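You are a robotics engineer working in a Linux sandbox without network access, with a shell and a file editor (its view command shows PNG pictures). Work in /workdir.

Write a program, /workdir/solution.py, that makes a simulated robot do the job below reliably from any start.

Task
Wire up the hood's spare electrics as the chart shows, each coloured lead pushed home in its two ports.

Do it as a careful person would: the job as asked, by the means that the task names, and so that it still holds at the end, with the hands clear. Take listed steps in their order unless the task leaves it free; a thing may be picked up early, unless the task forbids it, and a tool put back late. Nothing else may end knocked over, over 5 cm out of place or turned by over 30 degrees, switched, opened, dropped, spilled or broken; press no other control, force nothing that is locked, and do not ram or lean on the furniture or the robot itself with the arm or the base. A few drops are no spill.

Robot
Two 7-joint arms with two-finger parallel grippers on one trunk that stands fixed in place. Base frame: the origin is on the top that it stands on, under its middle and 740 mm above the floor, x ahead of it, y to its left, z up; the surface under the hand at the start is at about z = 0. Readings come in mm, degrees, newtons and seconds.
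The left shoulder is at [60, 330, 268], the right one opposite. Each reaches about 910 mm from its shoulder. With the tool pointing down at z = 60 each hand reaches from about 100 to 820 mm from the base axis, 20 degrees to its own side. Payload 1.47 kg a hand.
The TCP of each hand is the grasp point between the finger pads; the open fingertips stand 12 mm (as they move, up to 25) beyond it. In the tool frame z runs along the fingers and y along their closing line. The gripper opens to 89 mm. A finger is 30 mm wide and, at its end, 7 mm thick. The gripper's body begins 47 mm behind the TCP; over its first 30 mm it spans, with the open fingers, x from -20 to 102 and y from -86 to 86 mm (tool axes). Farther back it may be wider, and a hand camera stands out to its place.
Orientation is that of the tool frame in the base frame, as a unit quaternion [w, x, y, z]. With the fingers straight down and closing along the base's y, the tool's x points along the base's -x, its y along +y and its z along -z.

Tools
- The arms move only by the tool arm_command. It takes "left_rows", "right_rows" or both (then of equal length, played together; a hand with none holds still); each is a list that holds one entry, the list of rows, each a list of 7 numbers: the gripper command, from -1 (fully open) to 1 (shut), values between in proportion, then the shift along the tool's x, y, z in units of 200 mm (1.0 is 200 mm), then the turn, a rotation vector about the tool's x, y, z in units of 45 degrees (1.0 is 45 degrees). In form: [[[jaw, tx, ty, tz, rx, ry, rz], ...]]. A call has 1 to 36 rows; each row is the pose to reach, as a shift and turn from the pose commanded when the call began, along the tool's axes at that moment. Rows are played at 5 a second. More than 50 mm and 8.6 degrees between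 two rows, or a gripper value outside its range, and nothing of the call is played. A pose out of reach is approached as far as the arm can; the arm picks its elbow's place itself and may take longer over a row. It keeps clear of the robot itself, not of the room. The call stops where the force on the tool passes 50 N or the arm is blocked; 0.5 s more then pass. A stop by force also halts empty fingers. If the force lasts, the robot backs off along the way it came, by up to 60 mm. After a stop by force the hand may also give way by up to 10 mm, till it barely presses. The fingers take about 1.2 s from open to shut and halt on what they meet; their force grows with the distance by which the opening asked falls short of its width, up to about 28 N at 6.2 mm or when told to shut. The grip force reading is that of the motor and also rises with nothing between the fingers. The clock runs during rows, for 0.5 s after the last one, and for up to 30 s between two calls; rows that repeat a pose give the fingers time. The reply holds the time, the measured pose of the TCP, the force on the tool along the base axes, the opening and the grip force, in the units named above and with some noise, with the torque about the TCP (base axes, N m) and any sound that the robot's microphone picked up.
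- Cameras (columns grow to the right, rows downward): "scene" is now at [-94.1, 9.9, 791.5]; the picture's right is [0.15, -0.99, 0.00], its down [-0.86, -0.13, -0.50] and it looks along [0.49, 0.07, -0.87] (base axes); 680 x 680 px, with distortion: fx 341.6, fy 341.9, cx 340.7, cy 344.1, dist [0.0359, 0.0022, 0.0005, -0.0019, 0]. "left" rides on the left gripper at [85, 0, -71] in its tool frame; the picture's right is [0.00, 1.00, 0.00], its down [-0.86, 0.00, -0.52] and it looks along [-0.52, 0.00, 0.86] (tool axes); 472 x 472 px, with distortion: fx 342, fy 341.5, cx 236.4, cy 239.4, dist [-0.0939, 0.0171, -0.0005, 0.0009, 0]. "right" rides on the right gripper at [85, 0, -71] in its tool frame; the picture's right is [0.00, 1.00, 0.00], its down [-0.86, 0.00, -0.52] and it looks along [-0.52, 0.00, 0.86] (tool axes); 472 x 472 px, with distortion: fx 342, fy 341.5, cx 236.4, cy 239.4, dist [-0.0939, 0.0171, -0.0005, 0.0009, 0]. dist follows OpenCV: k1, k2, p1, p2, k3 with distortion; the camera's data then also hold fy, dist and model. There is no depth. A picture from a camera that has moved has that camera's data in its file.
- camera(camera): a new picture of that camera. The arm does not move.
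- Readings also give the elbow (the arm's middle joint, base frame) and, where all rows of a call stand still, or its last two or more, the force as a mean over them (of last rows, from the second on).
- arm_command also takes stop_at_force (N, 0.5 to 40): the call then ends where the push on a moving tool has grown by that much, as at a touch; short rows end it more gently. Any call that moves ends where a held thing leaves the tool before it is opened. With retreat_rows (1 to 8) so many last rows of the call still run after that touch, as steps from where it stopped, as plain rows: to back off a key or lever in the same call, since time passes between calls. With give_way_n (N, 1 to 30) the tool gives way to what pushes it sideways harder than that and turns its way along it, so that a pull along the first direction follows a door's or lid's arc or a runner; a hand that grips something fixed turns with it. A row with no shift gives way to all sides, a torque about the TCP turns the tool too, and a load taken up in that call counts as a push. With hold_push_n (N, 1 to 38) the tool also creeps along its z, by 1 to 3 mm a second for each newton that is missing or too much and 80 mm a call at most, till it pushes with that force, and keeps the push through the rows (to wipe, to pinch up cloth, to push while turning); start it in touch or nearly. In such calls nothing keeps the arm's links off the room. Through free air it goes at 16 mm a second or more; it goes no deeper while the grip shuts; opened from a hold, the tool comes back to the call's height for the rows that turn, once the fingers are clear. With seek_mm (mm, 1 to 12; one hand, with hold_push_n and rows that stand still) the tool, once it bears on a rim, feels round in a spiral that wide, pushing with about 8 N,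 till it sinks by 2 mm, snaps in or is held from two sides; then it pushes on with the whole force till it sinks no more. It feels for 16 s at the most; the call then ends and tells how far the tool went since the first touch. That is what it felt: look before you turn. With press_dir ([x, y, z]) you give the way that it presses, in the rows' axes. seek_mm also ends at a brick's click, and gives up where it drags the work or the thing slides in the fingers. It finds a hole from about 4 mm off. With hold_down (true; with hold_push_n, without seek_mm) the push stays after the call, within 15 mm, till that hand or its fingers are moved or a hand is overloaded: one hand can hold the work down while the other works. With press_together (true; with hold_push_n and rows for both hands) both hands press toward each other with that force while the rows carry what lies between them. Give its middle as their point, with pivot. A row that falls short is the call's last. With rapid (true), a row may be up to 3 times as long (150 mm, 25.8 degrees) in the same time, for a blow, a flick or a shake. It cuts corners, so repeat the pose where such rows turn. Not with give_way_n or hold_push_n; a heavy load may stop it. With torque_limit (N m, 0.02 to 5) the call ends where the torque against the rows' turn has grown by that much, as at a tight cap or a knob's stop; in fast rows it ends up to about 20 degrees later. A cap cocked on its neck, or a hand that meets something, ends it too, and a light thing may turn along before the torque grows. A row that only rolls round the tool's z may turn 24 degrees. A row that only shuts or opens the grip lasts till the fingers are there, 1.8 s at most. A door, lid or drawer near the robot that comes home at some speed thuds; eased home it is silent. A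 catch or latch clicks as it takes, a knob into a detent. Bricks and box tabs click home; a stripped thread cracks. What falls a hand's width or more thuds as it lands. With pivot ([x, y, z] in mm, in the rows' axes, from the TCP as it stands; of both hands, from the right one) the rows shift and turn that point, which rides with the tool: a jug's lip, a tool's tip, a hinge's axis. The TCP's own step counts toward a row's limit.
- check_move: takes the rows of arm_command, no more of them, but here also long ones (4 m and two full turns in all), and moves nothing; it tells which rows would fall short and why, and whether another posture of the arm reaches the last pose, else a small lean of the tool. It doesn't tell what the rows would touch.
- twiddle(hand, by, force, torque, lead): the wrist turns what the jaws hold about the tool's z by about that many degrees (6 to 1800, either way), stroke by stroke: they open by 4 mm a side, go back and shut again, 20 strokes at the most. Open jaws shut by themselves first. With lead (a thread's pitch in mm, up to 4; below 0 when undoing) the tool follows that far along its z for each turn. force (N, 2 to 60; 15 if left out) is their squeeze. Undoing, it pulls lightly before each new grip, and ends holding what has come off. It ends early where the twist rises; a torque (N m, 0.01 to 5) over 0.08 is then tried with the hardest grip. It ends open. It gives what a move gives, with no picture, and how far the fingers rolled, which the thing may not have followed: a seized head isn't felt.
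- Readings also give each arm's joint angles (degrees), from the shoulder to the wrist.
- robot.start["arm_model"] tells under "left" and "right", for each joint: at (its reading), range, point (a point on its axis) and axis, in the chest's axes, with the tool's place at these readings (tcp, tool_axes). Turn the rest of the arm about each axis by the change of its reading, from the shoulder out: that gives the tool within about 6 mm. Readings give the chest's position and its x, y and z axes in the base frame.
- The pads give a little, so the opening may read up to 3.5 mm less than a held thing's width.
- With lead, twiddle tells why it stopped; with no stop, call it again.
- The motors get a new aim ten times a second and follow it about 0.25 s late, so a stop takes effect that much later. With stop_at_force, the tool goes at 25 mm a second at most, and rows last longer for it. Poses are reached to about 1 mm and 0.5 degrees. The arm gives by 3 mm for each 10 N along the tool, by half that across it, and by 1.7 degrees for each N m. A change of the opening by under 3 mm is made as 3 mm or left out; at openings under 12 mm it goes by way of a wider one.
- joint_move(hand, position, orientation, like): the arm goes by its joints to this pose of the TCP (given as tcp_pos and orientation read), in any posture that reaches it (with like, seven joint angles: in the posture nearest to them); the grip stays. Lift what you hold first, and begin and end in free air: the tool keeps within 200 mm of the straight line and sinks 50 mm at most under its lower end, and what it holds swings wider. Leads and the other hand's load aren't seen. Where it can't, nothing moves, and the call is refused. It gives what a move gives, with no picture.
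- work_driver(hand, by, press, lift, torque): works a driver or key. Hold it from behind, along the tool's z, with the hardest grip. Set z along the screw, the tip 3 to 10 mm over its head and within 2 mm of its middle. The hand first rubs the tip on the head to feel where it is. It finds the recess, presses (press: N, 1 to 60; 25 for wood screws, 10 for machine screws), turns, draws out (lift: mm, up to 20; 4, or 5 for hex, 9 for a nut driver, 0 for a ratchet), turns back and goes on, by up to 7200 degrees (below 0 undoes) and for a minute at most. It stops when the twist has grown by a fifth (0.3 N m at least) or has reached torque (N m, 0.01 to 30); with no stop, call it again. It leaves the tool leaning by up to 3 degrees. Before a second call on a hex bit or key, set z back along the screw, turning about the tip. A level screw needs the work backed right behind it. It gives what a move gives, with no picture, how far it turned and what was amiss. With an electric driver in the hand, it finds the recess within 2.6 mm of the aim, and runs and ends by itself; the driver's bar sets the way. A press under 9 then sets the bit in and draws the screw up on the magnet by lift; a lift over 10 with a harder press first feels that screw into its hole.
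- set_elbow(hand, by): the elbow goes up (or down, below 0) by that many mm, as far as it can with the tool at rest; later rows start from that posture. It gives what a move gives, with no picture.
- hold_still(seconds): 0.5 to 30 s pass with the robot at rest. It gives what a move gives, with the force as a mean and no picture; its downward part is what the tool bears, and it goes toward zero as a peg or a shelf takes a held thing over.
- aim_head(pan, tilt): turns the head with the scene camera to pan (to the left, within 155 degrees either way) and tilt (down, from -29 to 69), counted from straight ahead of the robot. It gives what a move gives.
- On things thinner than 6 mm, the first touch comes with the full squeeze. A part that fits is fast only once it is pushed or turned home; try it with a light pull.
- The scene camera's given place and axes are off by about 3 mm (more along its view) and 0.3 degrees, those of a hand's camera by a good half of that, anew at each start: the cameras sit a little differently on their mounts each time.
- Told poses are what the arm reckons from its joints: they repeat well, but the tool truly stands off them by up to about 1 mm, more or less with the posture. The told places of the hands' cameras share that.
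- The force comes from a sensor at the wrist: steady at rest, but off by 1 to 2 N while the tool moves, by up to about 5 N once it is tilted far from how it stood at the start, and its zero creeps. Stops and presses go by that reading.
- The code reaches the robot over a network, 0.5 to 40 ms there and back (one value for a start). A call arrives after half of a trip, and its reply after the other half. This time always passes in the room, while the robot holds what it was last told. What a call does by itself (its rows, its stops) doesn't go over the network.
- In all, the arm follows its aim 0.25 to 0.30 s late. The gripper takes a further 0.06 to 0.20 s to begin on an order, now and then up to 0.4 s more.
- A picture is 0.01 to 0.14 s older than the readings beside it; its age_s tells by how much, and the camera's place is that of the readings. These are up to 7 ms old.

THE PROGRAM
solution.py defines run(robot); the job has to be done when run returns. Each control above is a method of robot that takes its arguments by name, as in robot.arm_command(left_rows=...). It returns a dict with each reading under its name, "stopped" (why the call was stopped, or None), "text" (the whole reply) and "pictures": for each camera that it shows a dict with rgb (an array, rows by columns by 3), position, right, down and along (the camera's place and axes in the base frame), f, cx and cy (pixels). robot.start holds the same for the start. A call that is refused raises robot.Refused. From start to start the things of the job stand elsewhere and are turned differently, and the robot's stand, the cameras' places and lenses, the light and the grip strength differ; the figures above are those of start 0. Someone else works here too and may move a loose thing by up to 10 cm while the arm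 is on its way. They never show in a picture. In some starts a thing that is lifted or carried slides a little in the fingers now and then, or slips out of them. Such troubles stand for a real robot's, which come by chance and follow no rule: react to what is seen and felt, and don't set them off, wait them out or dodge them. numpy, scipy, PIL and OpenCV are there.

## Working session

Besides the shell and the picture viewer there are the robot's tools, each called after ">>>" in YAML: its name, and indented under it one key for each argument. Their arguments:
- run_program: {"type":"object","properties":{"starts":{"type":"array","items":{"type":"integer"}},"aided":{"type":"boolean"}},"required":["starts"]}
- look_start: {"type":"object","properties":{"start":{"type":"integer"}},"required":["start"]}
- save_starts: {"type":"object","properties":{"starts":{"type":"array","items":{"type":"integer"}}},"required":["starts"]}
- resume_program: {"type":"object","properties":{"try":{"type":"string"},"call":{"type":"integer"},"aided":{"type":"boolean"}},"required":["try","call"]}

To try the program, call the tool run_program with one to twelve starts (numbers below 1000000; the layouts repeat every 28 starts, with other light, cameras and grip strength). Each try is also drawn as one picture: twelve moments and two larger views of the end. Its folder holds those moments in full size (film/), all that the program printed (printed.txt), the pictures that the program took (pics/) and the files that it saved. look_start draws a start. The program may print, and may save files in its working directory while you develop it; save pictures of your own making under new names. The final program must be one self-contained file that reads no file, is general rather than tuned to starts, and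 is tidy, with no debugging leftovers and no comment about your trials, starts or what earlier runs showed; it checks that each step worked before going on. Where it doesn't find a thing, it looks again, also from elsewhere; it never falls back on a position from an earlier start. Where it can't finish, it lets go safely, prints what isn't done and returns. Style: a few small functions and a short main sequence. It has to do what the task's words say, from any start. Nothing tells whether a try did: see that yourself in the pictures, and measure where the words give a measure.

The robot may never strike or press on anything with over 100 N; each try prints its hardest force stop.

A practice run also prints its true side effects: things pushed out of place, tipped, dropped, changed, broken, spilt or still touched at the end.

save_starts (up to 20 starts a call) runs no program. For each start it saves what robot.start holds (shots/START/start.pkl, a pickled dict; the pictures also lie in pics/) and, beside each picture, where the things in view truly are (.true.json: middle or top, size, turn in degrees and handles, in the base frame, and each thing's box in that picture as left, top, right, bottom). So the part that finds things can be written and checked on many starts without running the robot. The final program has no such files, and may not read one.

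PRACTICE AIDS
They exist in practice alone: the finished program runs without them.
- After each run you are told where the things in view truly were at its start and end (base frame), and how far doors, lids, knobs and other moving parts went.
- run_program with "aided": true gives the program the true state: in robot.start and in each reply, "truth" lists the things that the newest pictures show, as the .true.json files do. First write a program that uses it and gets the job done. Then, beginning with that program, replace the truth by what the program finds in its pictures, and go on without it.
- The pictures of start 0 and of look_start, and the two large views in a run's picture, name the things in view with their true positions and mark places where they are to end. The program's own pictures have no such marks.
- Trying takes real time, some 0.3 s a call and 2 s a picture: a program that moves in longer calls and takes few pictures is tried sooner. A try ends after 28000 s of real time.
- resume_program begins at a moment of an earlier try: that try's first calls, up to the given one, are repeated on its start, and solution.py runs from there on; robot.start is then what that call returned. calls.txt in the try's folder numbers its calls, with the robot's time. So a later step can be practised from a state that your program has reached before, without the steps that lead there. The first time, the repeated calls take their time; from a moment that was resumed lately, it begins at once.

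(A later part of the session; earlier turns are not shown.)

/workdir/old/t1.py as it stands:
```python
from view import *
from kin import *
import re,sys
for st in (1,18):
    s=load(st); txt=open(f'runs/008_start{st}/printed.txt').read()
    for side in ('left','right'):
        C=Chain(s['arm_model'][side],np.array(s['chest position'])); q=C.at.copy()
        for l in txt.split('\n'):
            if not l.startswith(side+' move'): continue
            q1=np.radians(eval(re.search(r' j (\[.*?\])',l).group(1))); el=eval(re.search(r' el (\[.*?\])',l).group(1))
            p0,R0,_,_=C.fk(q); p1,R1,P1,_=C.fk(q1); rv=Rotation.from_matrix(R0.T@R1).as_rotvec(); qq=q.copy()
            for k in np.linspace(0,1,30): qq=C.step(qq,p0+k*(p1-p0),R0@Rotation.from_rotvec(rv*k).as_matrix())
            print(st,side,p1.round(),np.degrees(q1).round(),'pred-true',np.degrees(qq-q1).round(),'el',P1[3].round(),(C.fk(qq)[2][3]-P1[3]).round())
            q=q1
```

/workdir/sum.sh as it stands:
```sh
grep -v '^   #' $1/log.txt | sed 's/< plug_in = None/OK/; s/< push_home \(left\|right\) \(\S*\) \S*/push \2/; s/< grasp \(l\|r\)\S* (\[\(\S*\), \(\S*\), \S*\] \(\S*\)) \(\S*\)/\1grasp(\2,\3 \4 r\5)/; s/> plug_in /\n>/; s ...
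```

```bash
cd /workdir && sed -n 420,816p core.py
```

```text
def with_wrist(posture, azimuth, shoulder, elbow, bend):
    """An upright posture whose wrist is folded and wound as in another."""
    twist, bend = (172 * np.sign(posture[4]), -bend) if folded(posture) else (0, bend)
    return np.r_[np.radians([azimuth, shoulder, 0, elbow, twist, bend]), np.clip(posture[6], -2.5, 2.5)]


class Hand:
    """One arm with its gripper and camera, working at a board."""

    def __init__(self, robot, side, board):
        self.robot, self.side, self.board, self.opening = robot, side, board, OPENING
        self.sign = 1 if side == 'left' else -1
        self.arm = Arm(robot.start['arm_model'][side], robot.start['chest position'])
        self.read(robot.start)
        self.camera_error = camera_error(robot.start['pictures'][side], *self.pose, self.width)

    def read(self, reply, aim=None):
        """Take in a reply; tells whether the tool got to its aim, which later rows then count from."""
        position, orientation, angles, self.width = (reply[f'{self.side}_{name}'] for name in (
            'tcp_pos', 'orientation', 'joint angles', 'gripper_width'))
        self.angles, self.text = np.radians(angles), reply['text']
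        self.pose = np.array(position), Rotation.from_quat(np.roll(orientation, -1))
        there = (aim is not None and not reply['stopped'] and 'commanded pose' not in self.text
                 and norm(self.pose[0] - aim[0]) < 16)
        self.aim = aim if there else self.pose
        return there

    def move(self, *path, opening=None, pace=45, **options):
        """Go straight from pose to pose; tells whether the last one was reached."""
        self.opening = self.opening if opening is None else opening
        steps = steps_along(self.aim, path or [self.aim], pace)
        while steps:
            call, steps, origin, back = steps[:36], steps[36:], self.aim[0], self.aim[1].inv()
            rows = [np.r_[1 - self.opening / 44.7, back.apply(p - origin) / 200,
                          (back * r).as_rotvec(degrees=True) / 45].tolist() for p, r in call]
            if not self.read(self.robot.arm_command(**{self.side + '_rows': [rows]}, **options), call[-1]):
                return False
        return True

    def rise(self):
        if self.aim[0][2] < CLEAR_Z - 10:
            self.move(raised(self.aim))

    def way_to(self, posture):
        """The postures on the way to one. A wrist swings wide as it is rewound, so it does that in the open."""
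        if np.all(abs(posture - self.angles)[[4, 6]] < (1.5, 3.5)):
            return [posture]
        azimuth = self.arm.azimuth(self.board.at(-130, 180 * self.sign))
        return [with_wrist(q, azimuth, *((-7, 117, 72) if folded(q) else (-38, 141, 77)))
                for q in (self.angles, posture)] + [posture]

    def plan(self, *path):
        """The ways to postures from which the arm can go down a path and up again, the easiest first."""
        choices, top = [], raised(path[0])
        for posture in self.arm.postures(top):
            way, along = self.way_to(posture), self.arm.follow(posture, steps_along(top, [*path, raised(path[-1])], 45))
            if along:
                between = np.linspace([self.angles, *way[:-1]], way, 7)[1:].reshape(-1, 7)[1:]
                strains = self.arm.strain(along, self.board), self.arm.strain(between, self.board)
                choices += [(strains[0] + .2 * len(way), way)] * int(max(strains) < 1)
        return [way for _, way in sorted(choices, key=lambda choice: choice[0])]

    def go(self, way):
        """Go by the joints from posture to posture; tells whether the last one was reached."""
        for posture in way:
            pose = self.arm.pose(posture)
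            try:
                reply = self.robot.joint_move(hand=self.side, position=pose[0].tolist(), like=np.degrees(posture).tolist(),
                                              orientation=np.roll(pose[1].as_quat(), 1).tolist())
            except self.robot.Refused:
                return False
            if not self.read(reply, pose):
                return False
        return True

    def travel(self, *path):
        """Go through free air to above a path's first pose, in a posture that suits the whole path."""
        self.rise()
        return any(map(self.go, self.plan(*path)[:1]))

    def park(self):
        """Draw the hand in, high over its base, where the other arm can pass under it."""
        self.rise()
        self.go([with_wrist(self.angles, 0, -45, 98, 88)])

    def picture(self, pose):
        """Settle at a pose near by and take a picture."""
        self.move(pose)
        pic = dict(self.robot.camera(camera=self.side)['pictures'][self.side])
        pic['position'] = pic['position'] + self.camera_error @ camera_axes(pic)
        return pic

    def grasp(self, pose, radius):
        """Come down to a pose and shut; unless just one thing of this radius is held, let go."""
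        if self.move(at_height(pose, pose[0][2] + 52)):
            self.move(pose, pace=4, stop_at_force=5)
        if self.aim[0][2] < pose[0][2] + 2:
            self.move(opening=0)
        return self.holds(radius) or self.let_go()

    def holds(self, radius):
        return -2.5 < self.width - 2 * radius < 1.3

    def let_go(self):
        """Ease off, open the fingers and rise, clear of the board's face."""
        ahead = self.board.local(self.pose[0])[0]
        self.move(self.pose, opening=OPENING)
        self.move((self.aim[0] - self.board.axes[0] * np.clip(ahead + 24, 0, 6), self.aim[1]), raised(self.aim))


# ---------------------------------------------------------------- handling one plug

def grip_on(plug):
    return Frame(plug.middle - GRIP_BACK * heading(plug.yaw), plug.yaw)


def port_pose(board, port, gap, grip_z=GRIP_Z):
    """The tool, holding a plug taken at this height with its shoulder a gap short of a port."""
    return board.pose(-gap - PLUG_HALF - GRIP_BACK, port, PORT_Z + grip_z - PLUG_RADIUS)


def route_to_port(board, grip, port, grip_z=GRIP_Z):
    return (grip.pose(0, 0, grip_z), grip.pose(-12, 0, CARRY_Z), board.pose(-55, port, CARRY_Z),
            port_pose(board, port, 26, grip_z), port_pose(board, port, 19, grip_z))


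def route_to_place(grip, radius, behind, place):
    """The way to lift a plug, by a grip this far behind its middle, out from under other cords and to a place."""
    top = max(CARRY_Z, behind + 70)
    return (grip.pose(0, 0, TOUCH_Z + .55 * radius), grip.pose(-.4 * behind, 0, GRIP_Z + .4 * behind),
            grip.pose(-.4 * behind, 0, top), place.pose(.2 * behind, 0, top),
            place.pose(-behind, 0, GRIP_Z + min(.3 * behind, 12)))


def push_home(hand, port, grip_z):
    """Push the held plug into a port, feeling for the hole if it bears on the rim; tells whether it snapped in."""
    for _ in range(2):
        hand.move(port_pose(hand.board, port, -10, grip_z), pace=2, stop_at_force=26)
        if 'snap' not in hand.text and hand.holds(PLUG_RADIUS):
            hand.move(hand.pose)
            hand.move(hold_push_n=26, seek_mm=5, press_dir=[-1, 0, 0])
        if 'snap' in hand.text:
            return True
        if not hand.holds(PLUG_RADIUS) or hand.board.local(hand.pose[0])[0] < -29:
            return False
        port = hand.board.local(hand.pose[0])[1]
        grip_z = hand.pose[0][2] - PORT_Z + PLUG_RADIUS
    return False


def lay_back(hand, grip):
    """Put the held plug down where it was taken from, so that it can be taken afresh."""
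    if hand.holds(PLUG_RADIUS):
        back = hand.aim[0] + hand.board.axes[0] * min(-45 - hand.board.local(hand.aim[0])[0], 0), hand.aim[1]
        hand.move(back, pace=8)
        hand.move(at_height(back, CARRY_Z), grip.pose(0, 0, CARRY_Z), grip.pose(0, 0, GRIP_Z + 20), pace=25)
        hand.move(grip.pose(0, 0, GRIP_Z + 1), pace=4, stop_at_force=5)
    hand.let_go()


# ---------------------------------------------------------------- the job

def find_board(robot):
    pic = robot.start['pictures']['scene']
    for pan, tilt in ((0, 55), (30, 55), (-30, 55), (None, None)):
        board, score = match_board(pic)
        if score > .4:
            return board
        if pan is None:
            raise Stuck('the board of units was not found')
        robot.aim_head(pan=pan, tilt=tilt)
        pic = robot.camera(camera='scene')['pictures']['scene']


def cover(board, ports, plugs):
    """How much a lead's cord, once it hangs between its ports, will lie over these plugs."""
    depth = 55 + np.sqrt(max((LEAD_LENGTH / 2 - 54) ** 2 - (np.ptp(ports) / 2) ** 2, 0))
    cord = board.at(*np.linspace([(-45, port) for port in ports], (-depth, np.mean(ports)), 20).T)
    return sum(np.exp(-(norm(cord - grip_on(plug).origin, axis=-1).min() / 28) ** 2) for plug in plugs)


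class Job:
    """The two hands at the bench, the ports that they have filled and the loose plugs that they have seen."""

    def __init__(self, robot):
        self.board = find_board(robot)
        self.hands = [Hand(robot, side, self.board) for side in ('left', 'right')]
        self.busy, self.chart = None, {}
        self.filled, self.sightings = {colour: [] for colour in TONES}, {colour: [] for colour in TONES}

    def call(self, hand):
        """Give the bench to one hand."""
        if hand is not self.busy:
            self.hands[hand.sign > 0].park()
            self.busy = hand
        return hand

    def able(self, *path):
        """The hand that is best placed to go along a path; None if neither can."""
        def distance(hand):
            return max(norm(position - hand.arm.base) for position, _ in path) - 150 * (hand is self.busy)
        return next((hand for hand in sorted(self.hands, key=distance) if hand.plan(*path)), None)

    def send(self, *path):
        """The hand that has gone to above a path that it can follow; None if neither could."""
        hand = self.able(*path)
        return hand if hand and self.call(hand).travel(*path) else None

    def read_chart(self):
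        for ahead, left in ((-90, 0), (-70, 50), (-120, -30)):
            pose = self.board.pose(ahead, left, 380, 42)
            self.chart = self.send(pose) and match_chart(self.busy.picture(pose), self.board)
            if self.chart:
                return
        raise Stuck('the chart could not be read')

    def measure_ports(self, hand):
        """Correct a hand's frame of the board on the ports of its side, as its own camera sees them."""
        pics = []
        for left in (60, 270, 170, -40, 110):
            pose = self.board.pose(-75, left * hand.sign, 125, 25)
            if self.call(hand).travel(pose):
                pics.append(hand.picture(pose))
                board, share = match_ports(self.board, pics) if len(pics) > 1 else (None, 0)
                if share > .6:
                    hand.board = board
                    return
        raise Stuck('the ports were not found')

    def view_of(self, place, up, height=PLUG_RADIUS):
        """The view from above of a place before the board; None if it is out of reach."""
        for turn in (0, 50, -50, 100, -100):
            pose = Frame(place, self.board.yaw + turn).pose(75 - up / 3, 0, up)
            if self.send(pose):
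                return TopView(self.busy.picture(pose), self.busy.board, height)

    def look(self, place, up):
        """Look down on a place, and note the loose plugs there."""
        view = self.view_of(place, up)
        for colour, earlier in self.sightings.items() if view else ():
            loose = 2 - len(self.filled[colour])
            now = view.plugs(colour)[:loose] if loose else []
            self.sightings[colour] = now + [p for p in earlier if all(norm(p.middle - q.middle) > 15 for q in now)
                                            and not view.shows(Frame(*p[:2]).at(*np.mgrid[-30:31:30, -30:31:30]))]
        return view

    def order(self, colours):
        """The order of work in which the finished cords come to lie over the fewest loose plugs."""
        covers = {(a, b): cover(self.board, self.chart[a], self.sightings[b]) for a, b in permutations(colours, 2)}
        return min(permutations(colours), key=lambda order: sum(map(covers.get, combinations(order, 2))))

    def crowding(self, view, colour, grip, radius):
        """How much is in the way of a grip, with the units, the plugs in them and the wall as the worst."""
        ahead, left, _ = self.board.local(grip.at(*np.mgrid[-26:16:8, -22:23:11].reshape(2, -1))).T
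        body = self.board.local(grip.at(*np.array([(18, 18, -30, -30, -105, -105), (45, -45, 60, -60, 45, -45)])))
        blocked = (any(np.any((ahead > -38) & (abs(left - port) < 8)) for ports in self.filled.values() for port in ports)
                   or np.any((body[:, 0] > -6) & (abs(body[:, 1] - 17) < 440)) or np.any(body[:, 1] < -BENCH))
        low = [name for name in TONES if not self.filled[name] and radius == PLUG_RADIUS]
        return view.crowding(colour, grip, radius, low) + 1000 * blocked

    def find(self, colour, ports):
        """A view from close above a loose plug of this colour, and that plug."""
        def effort(plug):
            return min(norm(self.board.at(-20, port) - plug.middle) for port in ports) - 200 * plug.score

        side = np.sign(np.mean(ports))
        sweep = [self.board.at(ahead, side * left) for left in (230, 20, 430, -200) for ahead in (-110, -240)]
        for _ in range(16):
            if self.sightings[colour]:
                self.sightings[colour].sort(key=effort)
                place = self.sightings[colour].pop(0).middle
                view = self.look(place, CLEAR_Z)
                near = [p for p in view.plugs(colour) if norm(p.middle - place) < 55] if view else []
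                if near:
                    return view, min(near, key=lambda p: effort(p) + 3 * self.crowding(view, colour, grip_on(p), PLUG_RADIUS))
            elif sweep:
                self.look(sweep.pop(0), SURVEY_Z)
        raise Stuck(f'no loose {colour} plug was found')

    def clear_places(self, view, plug, port):
        """Places near a plug where it would lie free and could be taken to its port, the best first."""
        off = wrap(plug.yaw - self.board.yaw)
        clutter = cv2.blur(view.things + np.float32(~view.known) / 4, (41, 41)) + cv2.blur(view.things, (61, 61))
        points = self.board.at(*np.mgrid[-250:-89:16, -460:461:20])
        costs = 1000 * view.at(clutter, points, .3) + .15 * norm(points - plug.middle, axis=-1)
        for point in points.reshape(-1, 3)[np.argsort(costs, None)[:30]]:
            place = Frame(point, self.board.yaw + off - np.clip(off, -90, 90))
            if self.able(*route_to_port(self.board, place, port)):
                yield Frame(place.at(GRIP_BACK), place.yaw)

    def pull_free(self, colour, plug, port, tried):
        """Lift a plug out from among the others, by its cord if need be, and lay it down in a clear place."""
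        def cost(hold):
            grip, radius, behind = hold
            return self.crowding(view, colour, grip, radius) + .15 * behind + 25 * times(tried, grip)

        view = self.look(plug.middle - 45 * heading(plug.yaw), SURVEY_Z - 40)
        if view:
            holds = [(grip_on(plug), PLUG_RADIUS, GRIP_BACK)]
            holds += [(grip, CORD_RADIUS, 24 + 5 * k) for k, grip in enumerate(view.cord(colour, plug))][4::2]
            holds = [hold for hold in sorted(holds, key=cost)[:5] if cost(hold) < 1000]
            for place in self.clear_places(view, plug, port):
                for grip, radius, behind in holds:
                    route = route_to_place(grip, radius, behind, place)
                    taut = any(norm(position - self.board.at(-12, end, PORT_Z)) > LEAD_LENGTH - 25 - behind
                               for position, _ in route for end in self.filled[colour])
                    hand = not taut and self.send(*route)
                    if hand:
                        tried.append(grip)
                        if hand.grasp(route[0], radius):
                            if not hand.move(*route[1:], pace=5, stop_at_force=6):
                                hand.move(at_height(hand.aim, route[-1][0][2]), pace=5, stop_at_force=6)
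                            hand.let_go()
                            self.sightings[colour].append(Plug(place.origin, place.yaw, 9))
                        return True
        return False

    def plug_in(self, colour):
        """Push one loose plug of this colour home in one of its empty ports."""
        ports, tried = [port for port in self.chart[colour] if port not in self.filled[colour]], []
        for _ in range(10):
            view, plug = self.find(colour, ports)
            grip = grip_on(plug)
            port = min(ports, key=lambda port: abs(self.board.local(plug.middle)[1] - port))
            crowding = self.crowding(view, colour, grip, PLUG_RADIUS)
            hand = crowding < 20 and times(tried, grip) < 2 and self.send(*route_to_port(self.board, grip, port))
            if not hand:
                if self.pull_free(colour, plug, port, tried):
                    continue
                hand = crowding < 1000 and self.send(*route_to_port(self.board, grip, port))
            if not hand:
                break
            tried.append(grip)
            if hand.grasp(grip.pose(0, 0, GRIP_Z), PLUG_RADIUS):
                grip_z = hand.pose[0][2]
                if (hand.move(*route_to_port(hand.board, grip, port, grip_z)[1:], pace=25) and hand.holds(PLUG_RADIUS)
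                        and push_home(hand, port, grip_z)):
                    hand.let_go()
                    self.filled[colour].append(port)
                    self.sightings[colour] = [p for p in self.sightings[colour] if norm(p.middle - plug.middle) > 9]
                    return
                lay_back(hand, grip)
        raise Stuck(f'a {colour} plug would not go in')

    def wire(self):
        """Fill the empty ports, first on the left and then on the right."""
        for side in (1, -1):
            colours = [c for c in self.chart if np.mean(self.chart[c]) * side > 0 and len(self.filled[c]) < 2]
            for left in (110, 340) if colours else ():
                self.look(self.board.at(-120, side * left), SURVEY_Z)
            for colour in self.order(colours):
                try:
                    while len(self.filled[colour]) < 2:
                        self.plug_in(colour)
                except Stuck as trouble:
                    print(trouble)

    def check(self):
        """Look at the filled ports: push home what has crept out, and note as empty those whose plug is gone."""
        for group in np.split(PORTS[::-1], 4):
            view = self.view_of(self.board.at(-15, group.mean()), CLEAR_Z + 20, PORT_Z)
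            for colour, port in [(c, p) for c in self.chart for p in self.filled[c] if p in group and view]:
                gap = view.gap(colour, port)
                if gap is None:
                    self.filled[colour].remove(port)
                elif gap > 2.5:
                    hand = self.send(port_pose(self.board, port, gap), port_pose(self.board, port, 0))
                    if hand and hand.grasp(port_pose(hand.board, port, gap), PLUG_RADIUS):
                        hand.move(port_pose(hand.board, port, -10), pace=2, stop_at_force=26)
                        hand.let_go()

    def undone(self):
        return [colour for colour, ports in self.filled.items() if len(ports) < 2]


def times(tried, grip):
    """How often a grip has been tried before."""
    return sum(norm(grip.origin - other.origin) < 9 for other in tried)


def run(robot):
    try:
        job = Job(robot)
        job.read_chart()
        for hand in job.hands[::-1]:
            job.measure_ports(hand)
    except Stuck as trouble:
        print(f'Nothing is wired: {trouble}.')
        return
    for _ in range(3):
        job.wire()
        job.check()
        if not job.undone():
            break
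    job.busy.park()
    print('Not wired: ' + ', '.join(job.undone()) if job.undone() else 'All leads are wired and checked.')
```

```bash
cd /workdir && cat lv.py view.py t1.py; ls; ls runs
```

```text
from core import *
from view import save
import pickle, glob, sys
def lv(f):
    pic,o,y,a=pickle.load(open(f,'rb')); pic['rgb']=cv2.imdecode(pic['rgb'],1); V=TopView(pic,Frame(o,y),*a); V.pic=pic; return V
PAL=np.array([(0,200,0),(150,0,220),(130,70,20),(255,140,200),(0,60,255),(255,0,0),(255,255,255),(255,230,0),(0,0,0),(255,130,0)],np.float32)
def draw(V,k=1.5,marks=(),both=True,title=''):
    out=[]; sh=np.dstack(list(V.leads.values())); F=[(c,p) for c in TONES for p in V.plugs(c)]
    for j,im in enumerate((np.clip(V.rgb*(120/np.median(V.rgb[V.known])),0,255).astype(np.uint8),(sh@PAL+((1-sh.sum(-1))*V.known)[...,None]*(110,125,120)).astype(np.uint8))[:1+both]):
        im=cv2.resize(np.ascontiguousarray(im[::-1,::-1]),None,fx=k,fy=k,interpolation=cv2.INTER_CUBIC)
        def px(p):
            c=V.board.local(p)[...,:2]-V.corner
            return np.round(((np.array(V.known.shape)-1-c)[...,::-1]+.5)*k-.5).astype(np.int32)
        for n,p in F*(j==both):
            P=Frame(*p[:2]).at(*np.array([(-12,8),(12,8),(26,0),(12,-8),(-12,-8)]).T)
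            cv2.polylines(im,[px(P)],True,(0,255,255)); cv2.putText(im,'%s%.2f'%(n[:3],p.score),tuple(px(p.middle-25*heading(p.yaw)).tolist()),0,.35,(0,255,255))
        for m in marks: cv2.polylines(im,[px(np.array(m))],False,(255,0,255))
        cv2.putText(im,title,(3,14),0,.5,(255,255,0))
        out.append(im)
    return out
def grid(ims,n):
    h=max(i.shape[0] for i in ims); w=max(i.shape[1] for i in ims); ims=[np.pad(i,((0,h-i.shape[0]),(0,w-i.shape[1]),(0,0))) for i in ims]
    ims+=[ims[0]*0]*(-len(ims)%n); return np.vstack([np.hstack(ims[k:k+n]) for k in range(0,len(ims),n)])
if __name__=='__main__':
    # python lv.py both|raw run:n,n run:n
    ims=[]
    for a in sys.argv[2:]:
        r,ns=a.split(':'); d=glob.glob(f'runs/{r}')[0] if '_' in r else sorted(glob.glob(f'runs/*_start{r}'))[-1]
        for n in ns.split(','):
            V=lv(f'{d}/view{int(n):03d}.pkl'); ims+=draw(V,min(1.5,620/V.known.shape[1]),both=sys.argv[1]=='both',title=f'{r}:{n}')
    save('a',grid(ims,2 if sys.argv[1]=='both' and len(ims)<9 else 3 if sys.argv[1]=='raw' else 2))
import pickle, numpy as np, cv2
def load(i): return pickle.load(open(f'/workdir/shots/{i}/start.pkl','rb'))
def save(name,rgb): cv2.imwrite(f'/workdir/v/{name}.png', rgb[...,::-1])
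def rays(p, pts):
    pts=np.asarray(pts,float)
    d=pts-np.array(p['position'])
    x=d@np.array(p['right']); y=d@np.array(p['down']); z=d@np.array(p['along'])
    x=x/z;y=y/z
    k1,k2,p1,p2,k3=p['dist']
    r2=x*x+y*y
    rad=1+k1*r2+k2*r2*r2+k3*r2**3
    xd=x*rad+2*p1*x*y+p2*(r2+2*x*x); yd=y*rad+p1*(r2+2*y*y)+2*p2*x*y
    return np.stack([p['f']*xd+p['cx'],p['fy']*yd+p['cy']],-1)
def ortho(p,x0,x1,y0,y1,z=0,res=1.0):
    X,Y=np.meshgrid(np.arange(x1,x0,-res),np.arange(y1,y0,-res),indexing='ij')
    uv=rays(p,np.stack([X,Y,0*X+z],-1)).astype(np.float32)
    return cv2.remap(p['rgb'],uv[...,0],uv[...,1],cv2.INTER_CUBIC)
def ray(p,uv):
    uv=np.asarray(uv,float).reshape(-1,1,2)
    K=np.array([[p['f'],0,p['cx']],[0,p['fy'],p['cy']],[0,0,1]])
    n=cv2.undistortPointsIter(uv,K,np.array(p['dist']),None,None,(3,30,1e-9)).reshape(-1,2)
    d=n[:,:1]*p['right']+n[:,1:]*p['down']+p['along']
    return d/np.linalg.norm(d,axis=1,keepdims=True)
def tri(os,ds):
    A=sum(np.eye(3)-np.outer(d,d) for d in ds); b=sum((np.eye(3)-np.outer(d,d))@o for o,d in zip(os,ds))
    return np.linalg.solve(A,b)
def plane(p,o,u,v,W,H,res):
    a,b=np.meshgrid(np.arange(W)*res,np.arange(H)*res)
    uv=rays(p,np.array(o)+a[...,None]*np.array(u)+b[...,None]*np.array(v)).astype(np.float32)
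    return cv2.remap(p['rgb'],uv[...,0],uv[...,1],cv2.INTER_CUBIC)
def pk(run,n): return pickle.load(open(f'/workdir/runs/{run}/{n}.pkl','rb'))
from core import *
from view import load
import pickle,sys,time
BS=[Frame(*x) for x in pickle.load(open('boards.pkl','rb'))]
class R:
    Refused=Exception
    def __init__(s,i): s.start=load(i)
import core
for i in map(int,sys.argv[1:]):
    core.find_board=lambda r:BS[i]
    J=Job(R(i)); B=J.board; t=time.time(); n=0
    print(i,B.origin.round(),'chart',[len(h.plan(B.pose(-90,0,380,42))) for h in J.hands],'ports',[[len(h.plan(B.pose(-75,l*h.sign,125,25))) for l in (60,270,170,-40,110)] for h in J.hands])
    for a in (-50,-110,-170,-230):
        row=''
        for v in range(440,-441,-80):
            for y in (40,-40):
                port=(300 if v>150 else 45) if v>0 else (-265 if v<-150 else -75)
                f=[bool(h.plan(*route_to_port(B,Frame(B.at(a,v),B.yaw+y),port))) for h in J.hands]; n+=2
                G=Frame(B.at(a,v),B.yaw+y); g=[bool(h.plan(G.pose(0,0,GRIP_Z))) for h in J.hands]
                row+='.LRB'[f[0]+2*f[1]] if any(f) else '.lrb'[g[0]+2*g[1]]
            row+=' '
        print('  ',a,row)
    print('  s/plan %.2f'%((time.time()-t)/n))
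boards.pkl
build.sh
core.py
dbg.py
dev.py
exp.py
lay.py
lv.py
old
pics
runs
shots
solution.py
start0
sum.sh
t1.py
t2.py
t3.py
t4.py
v
view.py
002_start1
004_start0
005_start0
006_start0
008_start1
008_start18
008_start21
008_start5
009_start18
009_start6
010_start6
011_start0
011_start18
011_start2
011_start21
011_start5
011_start6
012_start28
012_start29
012_start31
012_start34
012_start46
012_start53
```

View /workdir/start0/pics/000_scene.png

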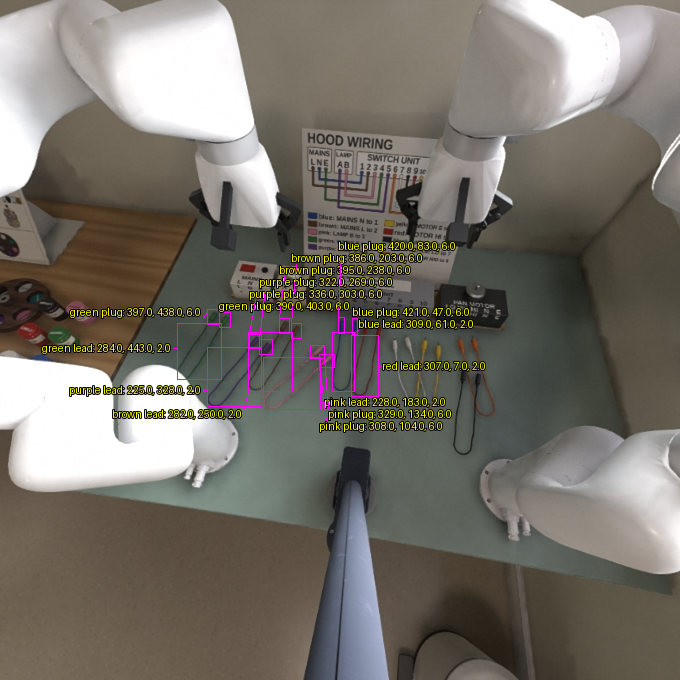

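```bash
cd /workdir && ls runs/012_start46 | grep -v view | head -20; ls runs/012_start46/film; for s in 46 28; do echo == $s; sh sum.sh runs/012_start$s 420; done
```

```text
calls.txt
film
film.png
log.txt
pics
printed.txt
solution.py
00_0s.png
01_37s.png
02_67s.png
03_105s.png
04_154s.png
05_199s.png
06_278s.png
07_347s.png
08_483s.png
09_669s.png
10_742s.png
11_825s.png
== 46
board [ 457.7 -192.     0. ] 0.23 parkl ports [ 466.7 -189.8    0. ] -0.16 0.9333333333333333 parkr ports [ 463.4 -189.7    0. ] -0.14 1.0 
>order (pink purple brown blue green) 
> pink find v3 (-71,154 y-6 s0.88) cr0 lgrasp(-77.8,154.4 y-6)+ push 205+ OK 
> pink find v4 (-71,114 y-23 s0.87) cr1 lgrasp(-77.3,116.9 y-23)+ push 75+ OK 
> purple find v5 (-66,277 y-15 s0.87) cr2 lgrasp(-73.1,278.9 y-15)+ push 235+ OK 
> purple find v6 (-50,315 y12 s0.87) cr1 lgrasp(-56.4,313.8 y12)+ push 15+ OK 
> brown find v7 (-145,223 y-9 s0.84) cr12 lgrasp(-151.5,224.2 y-9)+ push 105+ OK 
> brown find v8 (-147,198 y49 s0.87) cr22 PULL v9 lgrasp(-151.6,192.6 y49)+ -> True (-186,217 y0 s9) find v10 (-185,220 y43 s0.87) cr0 lgrasp(-189.7,215.4 y43)+ push 360+ OK 
> blue parkl find v11 (-92,23 y-1 s0.87) cr1 rgrasp(-99.0,22.7 y-1)+ push 135+ OK 
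> blue find v12 (-71,58 y-28 s0.65) cr117 PULL v13 rgrasp(-77.7,61.4 y-28)+ -> True (-121,37 y0 s9) find v14 (-98,29 y-35 s0.86) cr160 PULL v15 rgrasp(-103.5,33.5 y-35)+ -> True (-169,37 y0 s9) find v16 (-128,30 y-60 s0.83) cr0 rgrasp(-131.3,36.5 y-60)+ push 330+ OK 
> green parkr find v17 (-81,360 y-21 s0.89) cr1 lgrasp(-87.8,362.2 y-21)+ push 300+ OK 
> green find v18 (-59,396 y20 s0.88) cr0 lgrasp(-65.7,393.6 y20)+ push 45+ OK parkl 
>order (yellow white red black orange) 
> yellow find v21 (-110,-176 y-10 s0.84) cr3 rgrasp(-117.3,-175.2 y-10)+ push -135+ OK 
> yellow find v22 (-105,-225 y-43 s0.84) cr4 rgrasp(-110.4,-219.9 y-43)+ push -325+ OK 
> white find v23 (-87,-100 y-0 s0.76) cr0 rgrasp(-93.8,-99.9 y-0)+ push -45+ OK 
> white find v24 (-78,-143 y-31 s0.52) cr100 PULL v25 rgrasp(-115.0,-120.5 y-31 r1.60)+ -> True (-87,-223 y0 s9) find v26 (-93,-241 y-34 s0.73) cr0 rgrasp(-99.1,-237.4 y-34)+ push -205+ OK 
> red find v27 (-78,-15 y-0 s0.87) cr0 rgrasp(-84.8,-15.0 y-0)+ push -105+ OK 
> red find v28 (-65,-57 y26 s0.61) cr41 PULL v29 rgrasp(-71.7,-60.5 y26)+ -> True (-105,-23 y0 s9) find v30 (-94,-11 y62 s0.86) cr0 rgrasp(-97.7,-16.7 y62)+ push -265+ OK 
> black find v31 (-160,-287 y8 s0.76) cr0 rgrasp(-166.8,-287.6 y8)+ push -295+ OK 
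> black find v32 (-180,-247 y-11 s0.65) cr65 PULL v33 rgrasp(-223.6,-241.6 y5 r1.60)+ ELBOW#321 off 31 -> True (-168,-143 y0 s9) ELBOW#324 off 66 find v34 (-168,-135 y5 s0.73) cr0 rgrasp(-174.9,-135.8 y5)+ push -75+ OK 
> orange find v35 (-149,-254 y-90 s0.85) cr129 PULL v36 -> False rgrasp(-149.4,-247.2 y-90)+ push -235+ OK 
> orange find v37 (-218,-389 y-94 s0.86) cr1 rgrasp(-217.9,-381.8 y-94)+ push -15+ OK
> check  red:0.0 whi:0.0 yel:0.0 bla:0.5 ora:0.0 red:0.0 whi:1.0 yel:1.0 bla:0.0 ora:1.0 gre:2.0 pur:None bro:2.0 pin:3.0 rgrasp(-18.7,74.9 y-0)+ blu:2.5 gre:2.0 pur:2.0 bro:2.0 pin:3.5 rgrasp(-19.2,204.9 y-0)+ blu:2.0 < check- parkr 
>order (purple) 
> purple parkl find v44 (-154,62 y-42 s0.87) cr1 rgrasp(-159.4,66.2 y-42)+ push 15+ OK 
>order ()
> check  red:-0.5 whi:-0.5 yel:0.0 bla:0.5 ora:0.0 red:0.0 whi:1.0 yel:1.0 bla:7.0 rgrasp(-22.8,-75.1 y-0)+ ora:0.5 gre:1.0 pur:2.0 bro:2.0 pin:3.0 rgrasp(-18.7,74.9 y-0)+ blu:2.5 gre:2.0 pur:2.0 bro:2.0 pin:4.0 rgrasp(-19.7,204.9 y-0)+ blu:2.0 < check- parkr real 2148 s 

 t825 
== 28
board [468.4  12.3   0. ] 0.52 parkr parkl ports [464.8  10.2   0. ] -0.09 0.9333333333333333 parkr ports [464.2  10.5   0. ] -0.07 1.0 
>order (brown blue pink purple green) 
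> brown find v3 (-79,193 y-15 s0.83) cr6 lgrasp(-86.0,194.6 y-15)+ push 105+ OK 
> brown find v4 (-63,229 y26 s0.86) cr1 lgrasp(-69.6,226.0 y26)+ push 360+ OK 
> blue find v5 (-44,72 y2 s0.87) cr0 lgrasp(-51.2,72.0 y2)+ push 135+ OK 
> blue find v6 (-41,35 y-14 s0.87) cr0 lgrasp(-47.8,36.4 y-14)+ push 330+ OK 
> pink find v7 (-135,123 y-36 s0.87) cr0 lgrasp(-141.1,126.7 y-36)+ push 75+ OK 
> pink find v9 (-142,28 y-63 s0.88) cr27 PULL v10 lgrasp(-161.6,66.9 y-67 r1.60)+ -> True (-95,61 y1 s9) find v11 (-79,20 y-29 s0.86) cr62 PULL v12 lgrasp(-117.8,41.1 y-33 r1.60)+ -> True (-190,-60 y1 s9) find v13 (-189,-85 y-47 s0.87) cr2 lgrasp(-194.2,-80.2 y-47)+ push 205+ OK 
> purple find v14 (-129,292 y-23 s0.86) cr1 ELBOW#135 off 31 lgrasp(-135.6,294.8 y-23)+ push 235+ OK 
> purple find v15 (-135,254 y10 s0.68) cr202 PULL v16 lgrasp(-178.4,247.6 y2 r1.60)+ ELBOW#153 off 39 -> True (-193,200 y1 s9) find v17 (-198,181 y-23 s0.85) cr2 lgrasp(-204.1,183.6 y-23)+ push 15+ OK 
> green find v18 (-75,392 y-11 s0.88) cr4 lgrasp(-82.1,393.8 y-11)+ push 300+ OK 
> green find v19 (-62,428 y30 s0.88) cr6 lgrasp(-68.1,425.0 y30)+ push 45+ OK parkl 
>order (yellow white red orange black) 
> yellow find v22 (-75,-154 y-5 s0.83) cr2 rgrasp(-82.4,-153.5 y-5)+ push -135+ OK 
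> yellow find v23 (-68,-205 y-20 s0.83) cr2 rgrasp(-74.7,-202.3 y-20)+ push -325+ OK 
> white find v24 (-84,-77 y11 s0.72) cr0 rgrasp(-90.8,-78.1 y11)+ push -45+ OK 
> white find v25 (-59,-119 y-13 s0.69) cr0 rgrasp(-65.5,-117.2 y-13)+ push -205+ OK 
> red find v26 (-48,-30 y-6 s0.84) cr0 rgrasp(-55.2,-29.8 y-6)- find v27 (-44,1 y-3 s0.85) cr1 rgrasp(-50.8,1.3 y-3)- find v28 (-44,1 y-3 s0.85) cr3 rgrasp(-50.7,1.0 y-3)- find v29 (-44,1 y-3 s0.84) cr5 PULL v30 rgrasp(-97.7,4.5 y-7 r1.60)+ -> True (-78,-119 y1 s9) find v31 (-77,-119 y-11 s0.84) cr1 rgrasp(-83.4,-117.9 y-11)+ push -105+ OK 
> red find v32 (-78,-61 y30 s0.40) cr115 PULL v33 rgrasp(-83.8,-64.2 y30)+ -> True (-79,-19 y1 s9) find v34 (-74,-11 y58 s0.83) cr55 PULL v35 rgrasp(-77.4,-16.7 y58)+ -> True (-127,0 y1 s9) find v36 (-123,3 y53 s0.86) cr0 rgrasp(-127.0,-2.5 y53)+ push -265+ OK 
> orange find v37 (-51,-284 y12 s0.84) cr32 PULL v38 rgrasp(-57.8,-285.9 y12)+ -> True (-75,-359 y1 s9) find v39 (-65,-339 y-30 s0.82) cr117 PULL v40 rgrasp(-104.1,-319.2 y-26 r1.60)+ ELBOW#362 off 40 -> True (-91,-379 y1 s9) find v41 (-69,-339 y-47 s0.85) cr77 PULL v42 rgrasp(-112.7,-308.5 y-31 r1.60)+ ELBOW#376 off 51 -> True (-107,-379 y1 s9) find v43 (-75,-339 y-63 s0.86) cr42 PULL v44 rgrasp(-103.6,-307.4 y-27 r
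> orange find v46 (-67,-243 y24 s0.56) cr87 PULL v47 rgrasp(-73.7,-245.5 y24)- -> True find v48 (-59,-240 y22 s0.58) cr203 PULL v49 ELBOW#424 off 40 rgrasp(-131.0,-248.9 y-6 r1.60)- -> True find v50 (-57,-239 y25 s0.64) cr177 PULL v51 ELBOW#436 off 42 rgrasp(-138.5,-249.4 y-11 r1.60)- -> True find v52 (-54,-238 y27 s0.66) cr168 PULL v53 ELBOW#448 off 43 rgrasp(-135.2,-248.4 y-9 r1.60)- -> True find v54 (-54,-238 y28 
> black find v73 (-141,-295 y-23 s0.46) cr247 PULL v74 -> False rgrasp(-147.3,-292.5 y-23)+ push -295+ OK 
> black find v76 (-87,-209 y27 s0.47) cr150 PULL v77 rgrasp(-142.4,-240.6 y35 r1.60)+ -> True (-189,-180 y1 s9) parkr < plug_in STUCK no loose black plug was found
> check  parkl red:-1.0 whi:0.0 yel:0.0 bla:0.0 ora:4.0 rgrasp(-22.5,-235.3 y-0)+ red:-0.5 whi:0.0 yel:-1.0 gre:0.0 pur:0.0 bro:0.5 pin:1.0 blu:1.0 parkr gre:-0.5 pur:-0.5 bro:0.5 pin:0.5 blu:0.0 < check- 
>order () parkl 
>order (orange black) 
> orange find v95 (-21,-224 y56 s0.71) cr1159 PULL v96 rgrasp(-64.6,-295.8 y56 r1.60)- -> True find v97 (-20,-222 y59 s0.71) cr1165 PULL v98 rgrasp(-61.9,-295.2 y59 r1.60)- -> True find v99 (-20,-222 y60 s0.71) cr1174 PULL v100 rgrasp(-51.7,-278.1 y60 r1.60)- -> True find v101 (-20,-222 y60 s0.71) cr1170 PULL v102 rgrasp(-56.4,-286.7 y60 r1.60)- -> True find v103 (-20,-222 y60 s0.70) cr1166 PULL v104 rgrasp(-56.0,-28
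> black parkr < plug_in STUCK no loose black plug was found
> check  parkl red:-0.5 whi:-0.5 yel:0.5 bla:-1.5 ora:3.5 rgrasp(-22.0,-235.3 y-0)+ red:-1.0 whi:0.0 yel:-1.0 gre:0.0 pur:-0.5 bro:0.5 pin:1.0 blu:1.0 parkr gre:0.0 pur:-0.5 bro:0.0 pin:0.0 blu:0.0 < check- 
>order () parkl 
>order (orange black) 
> orange find v130 (-20,-222 y60 s0.71) cr1174 PULL v131 rgrasp(-56.2,-286.4 y60 r1.60)- -> True find v132 (-20,-222 y60 s0.71) cr1181 PULL v133 rgrasp(-61.8,-295.1 y56 r1.60)- -> True find v134 (-20,-222 y61 s0.71) cr1182 PULL v135 rgrasp(-56.6,-286.2 y61 r1.60)- -> True find v136 (-20,-222 y60 s0.70) cr1171 PULL v137 rgrasp(-61.2,-294.8 y60 r1.60)- -> True find v138 (-20,-222 y60 s0.70) cr1170 PULL v139 rgrasp(-56.
> black parkr < plug_in STUCK no loose black plug was found
> check  parkl red:-0.5 whi:-0.5 yel:-0.5 bla:-1.0 ora:3.5 rgrasp(-22.0,-235.3 y-0)+ red:0.0 whi:0.0 yel:0.0 gre:0.0 pur:0.0 bro:1.0 pin:1.0 blu:1.0 parkr gre:-0.5 pur:-0.5 bro:0.0 pin:0.0 blu:0.0 < check- parkl real 3146 s 

   #17 joint_move REFUSED it found no way there; nothing moved
 t1483 
```

View /workdir/runs/012_start46/film.png

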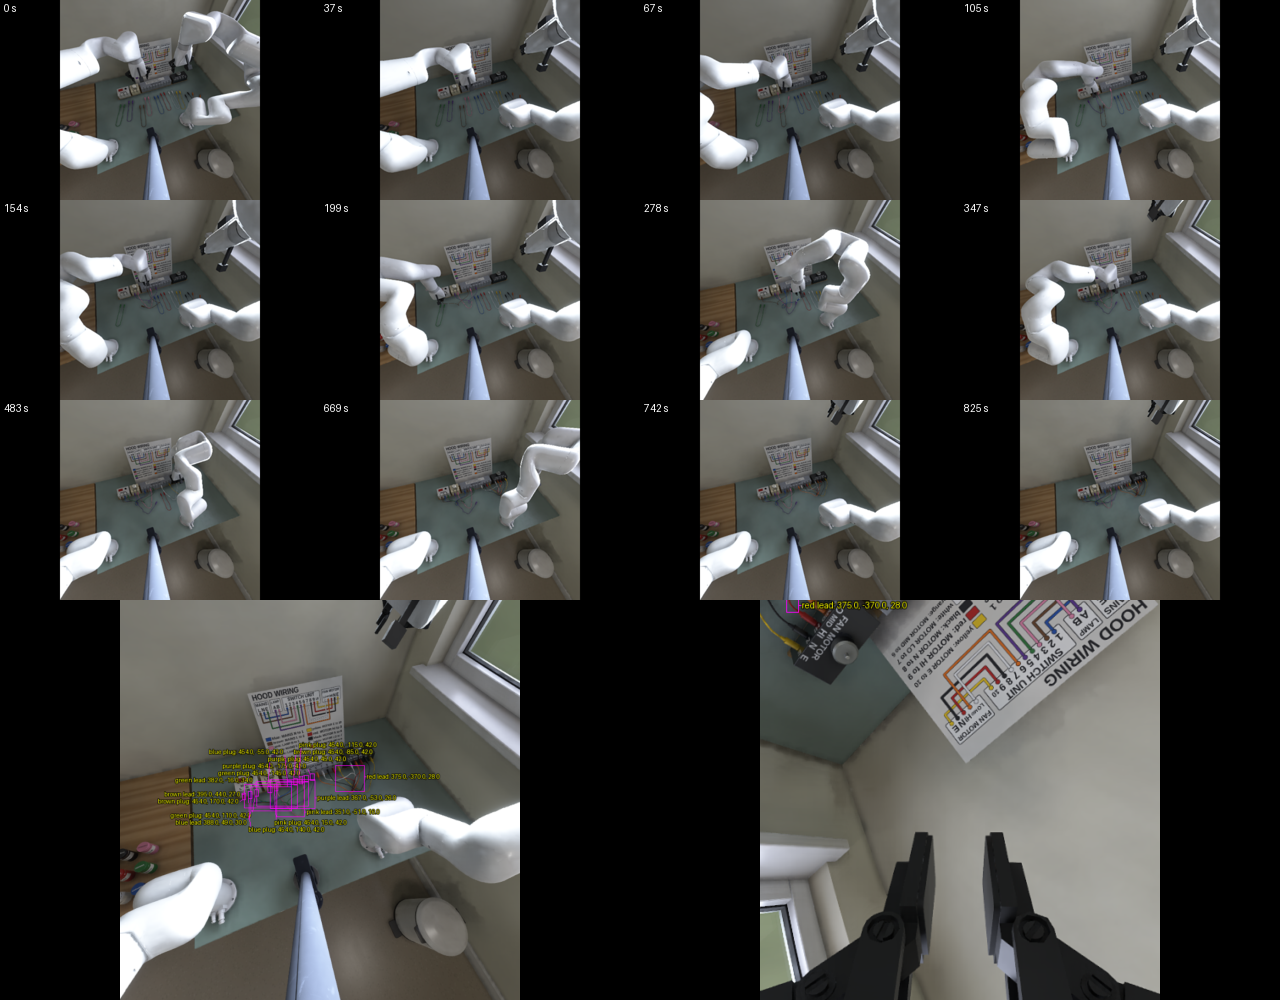

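```bash
cd /workdir
python lv.py both 28:20,21,73,76
```

```text
(no output)
```

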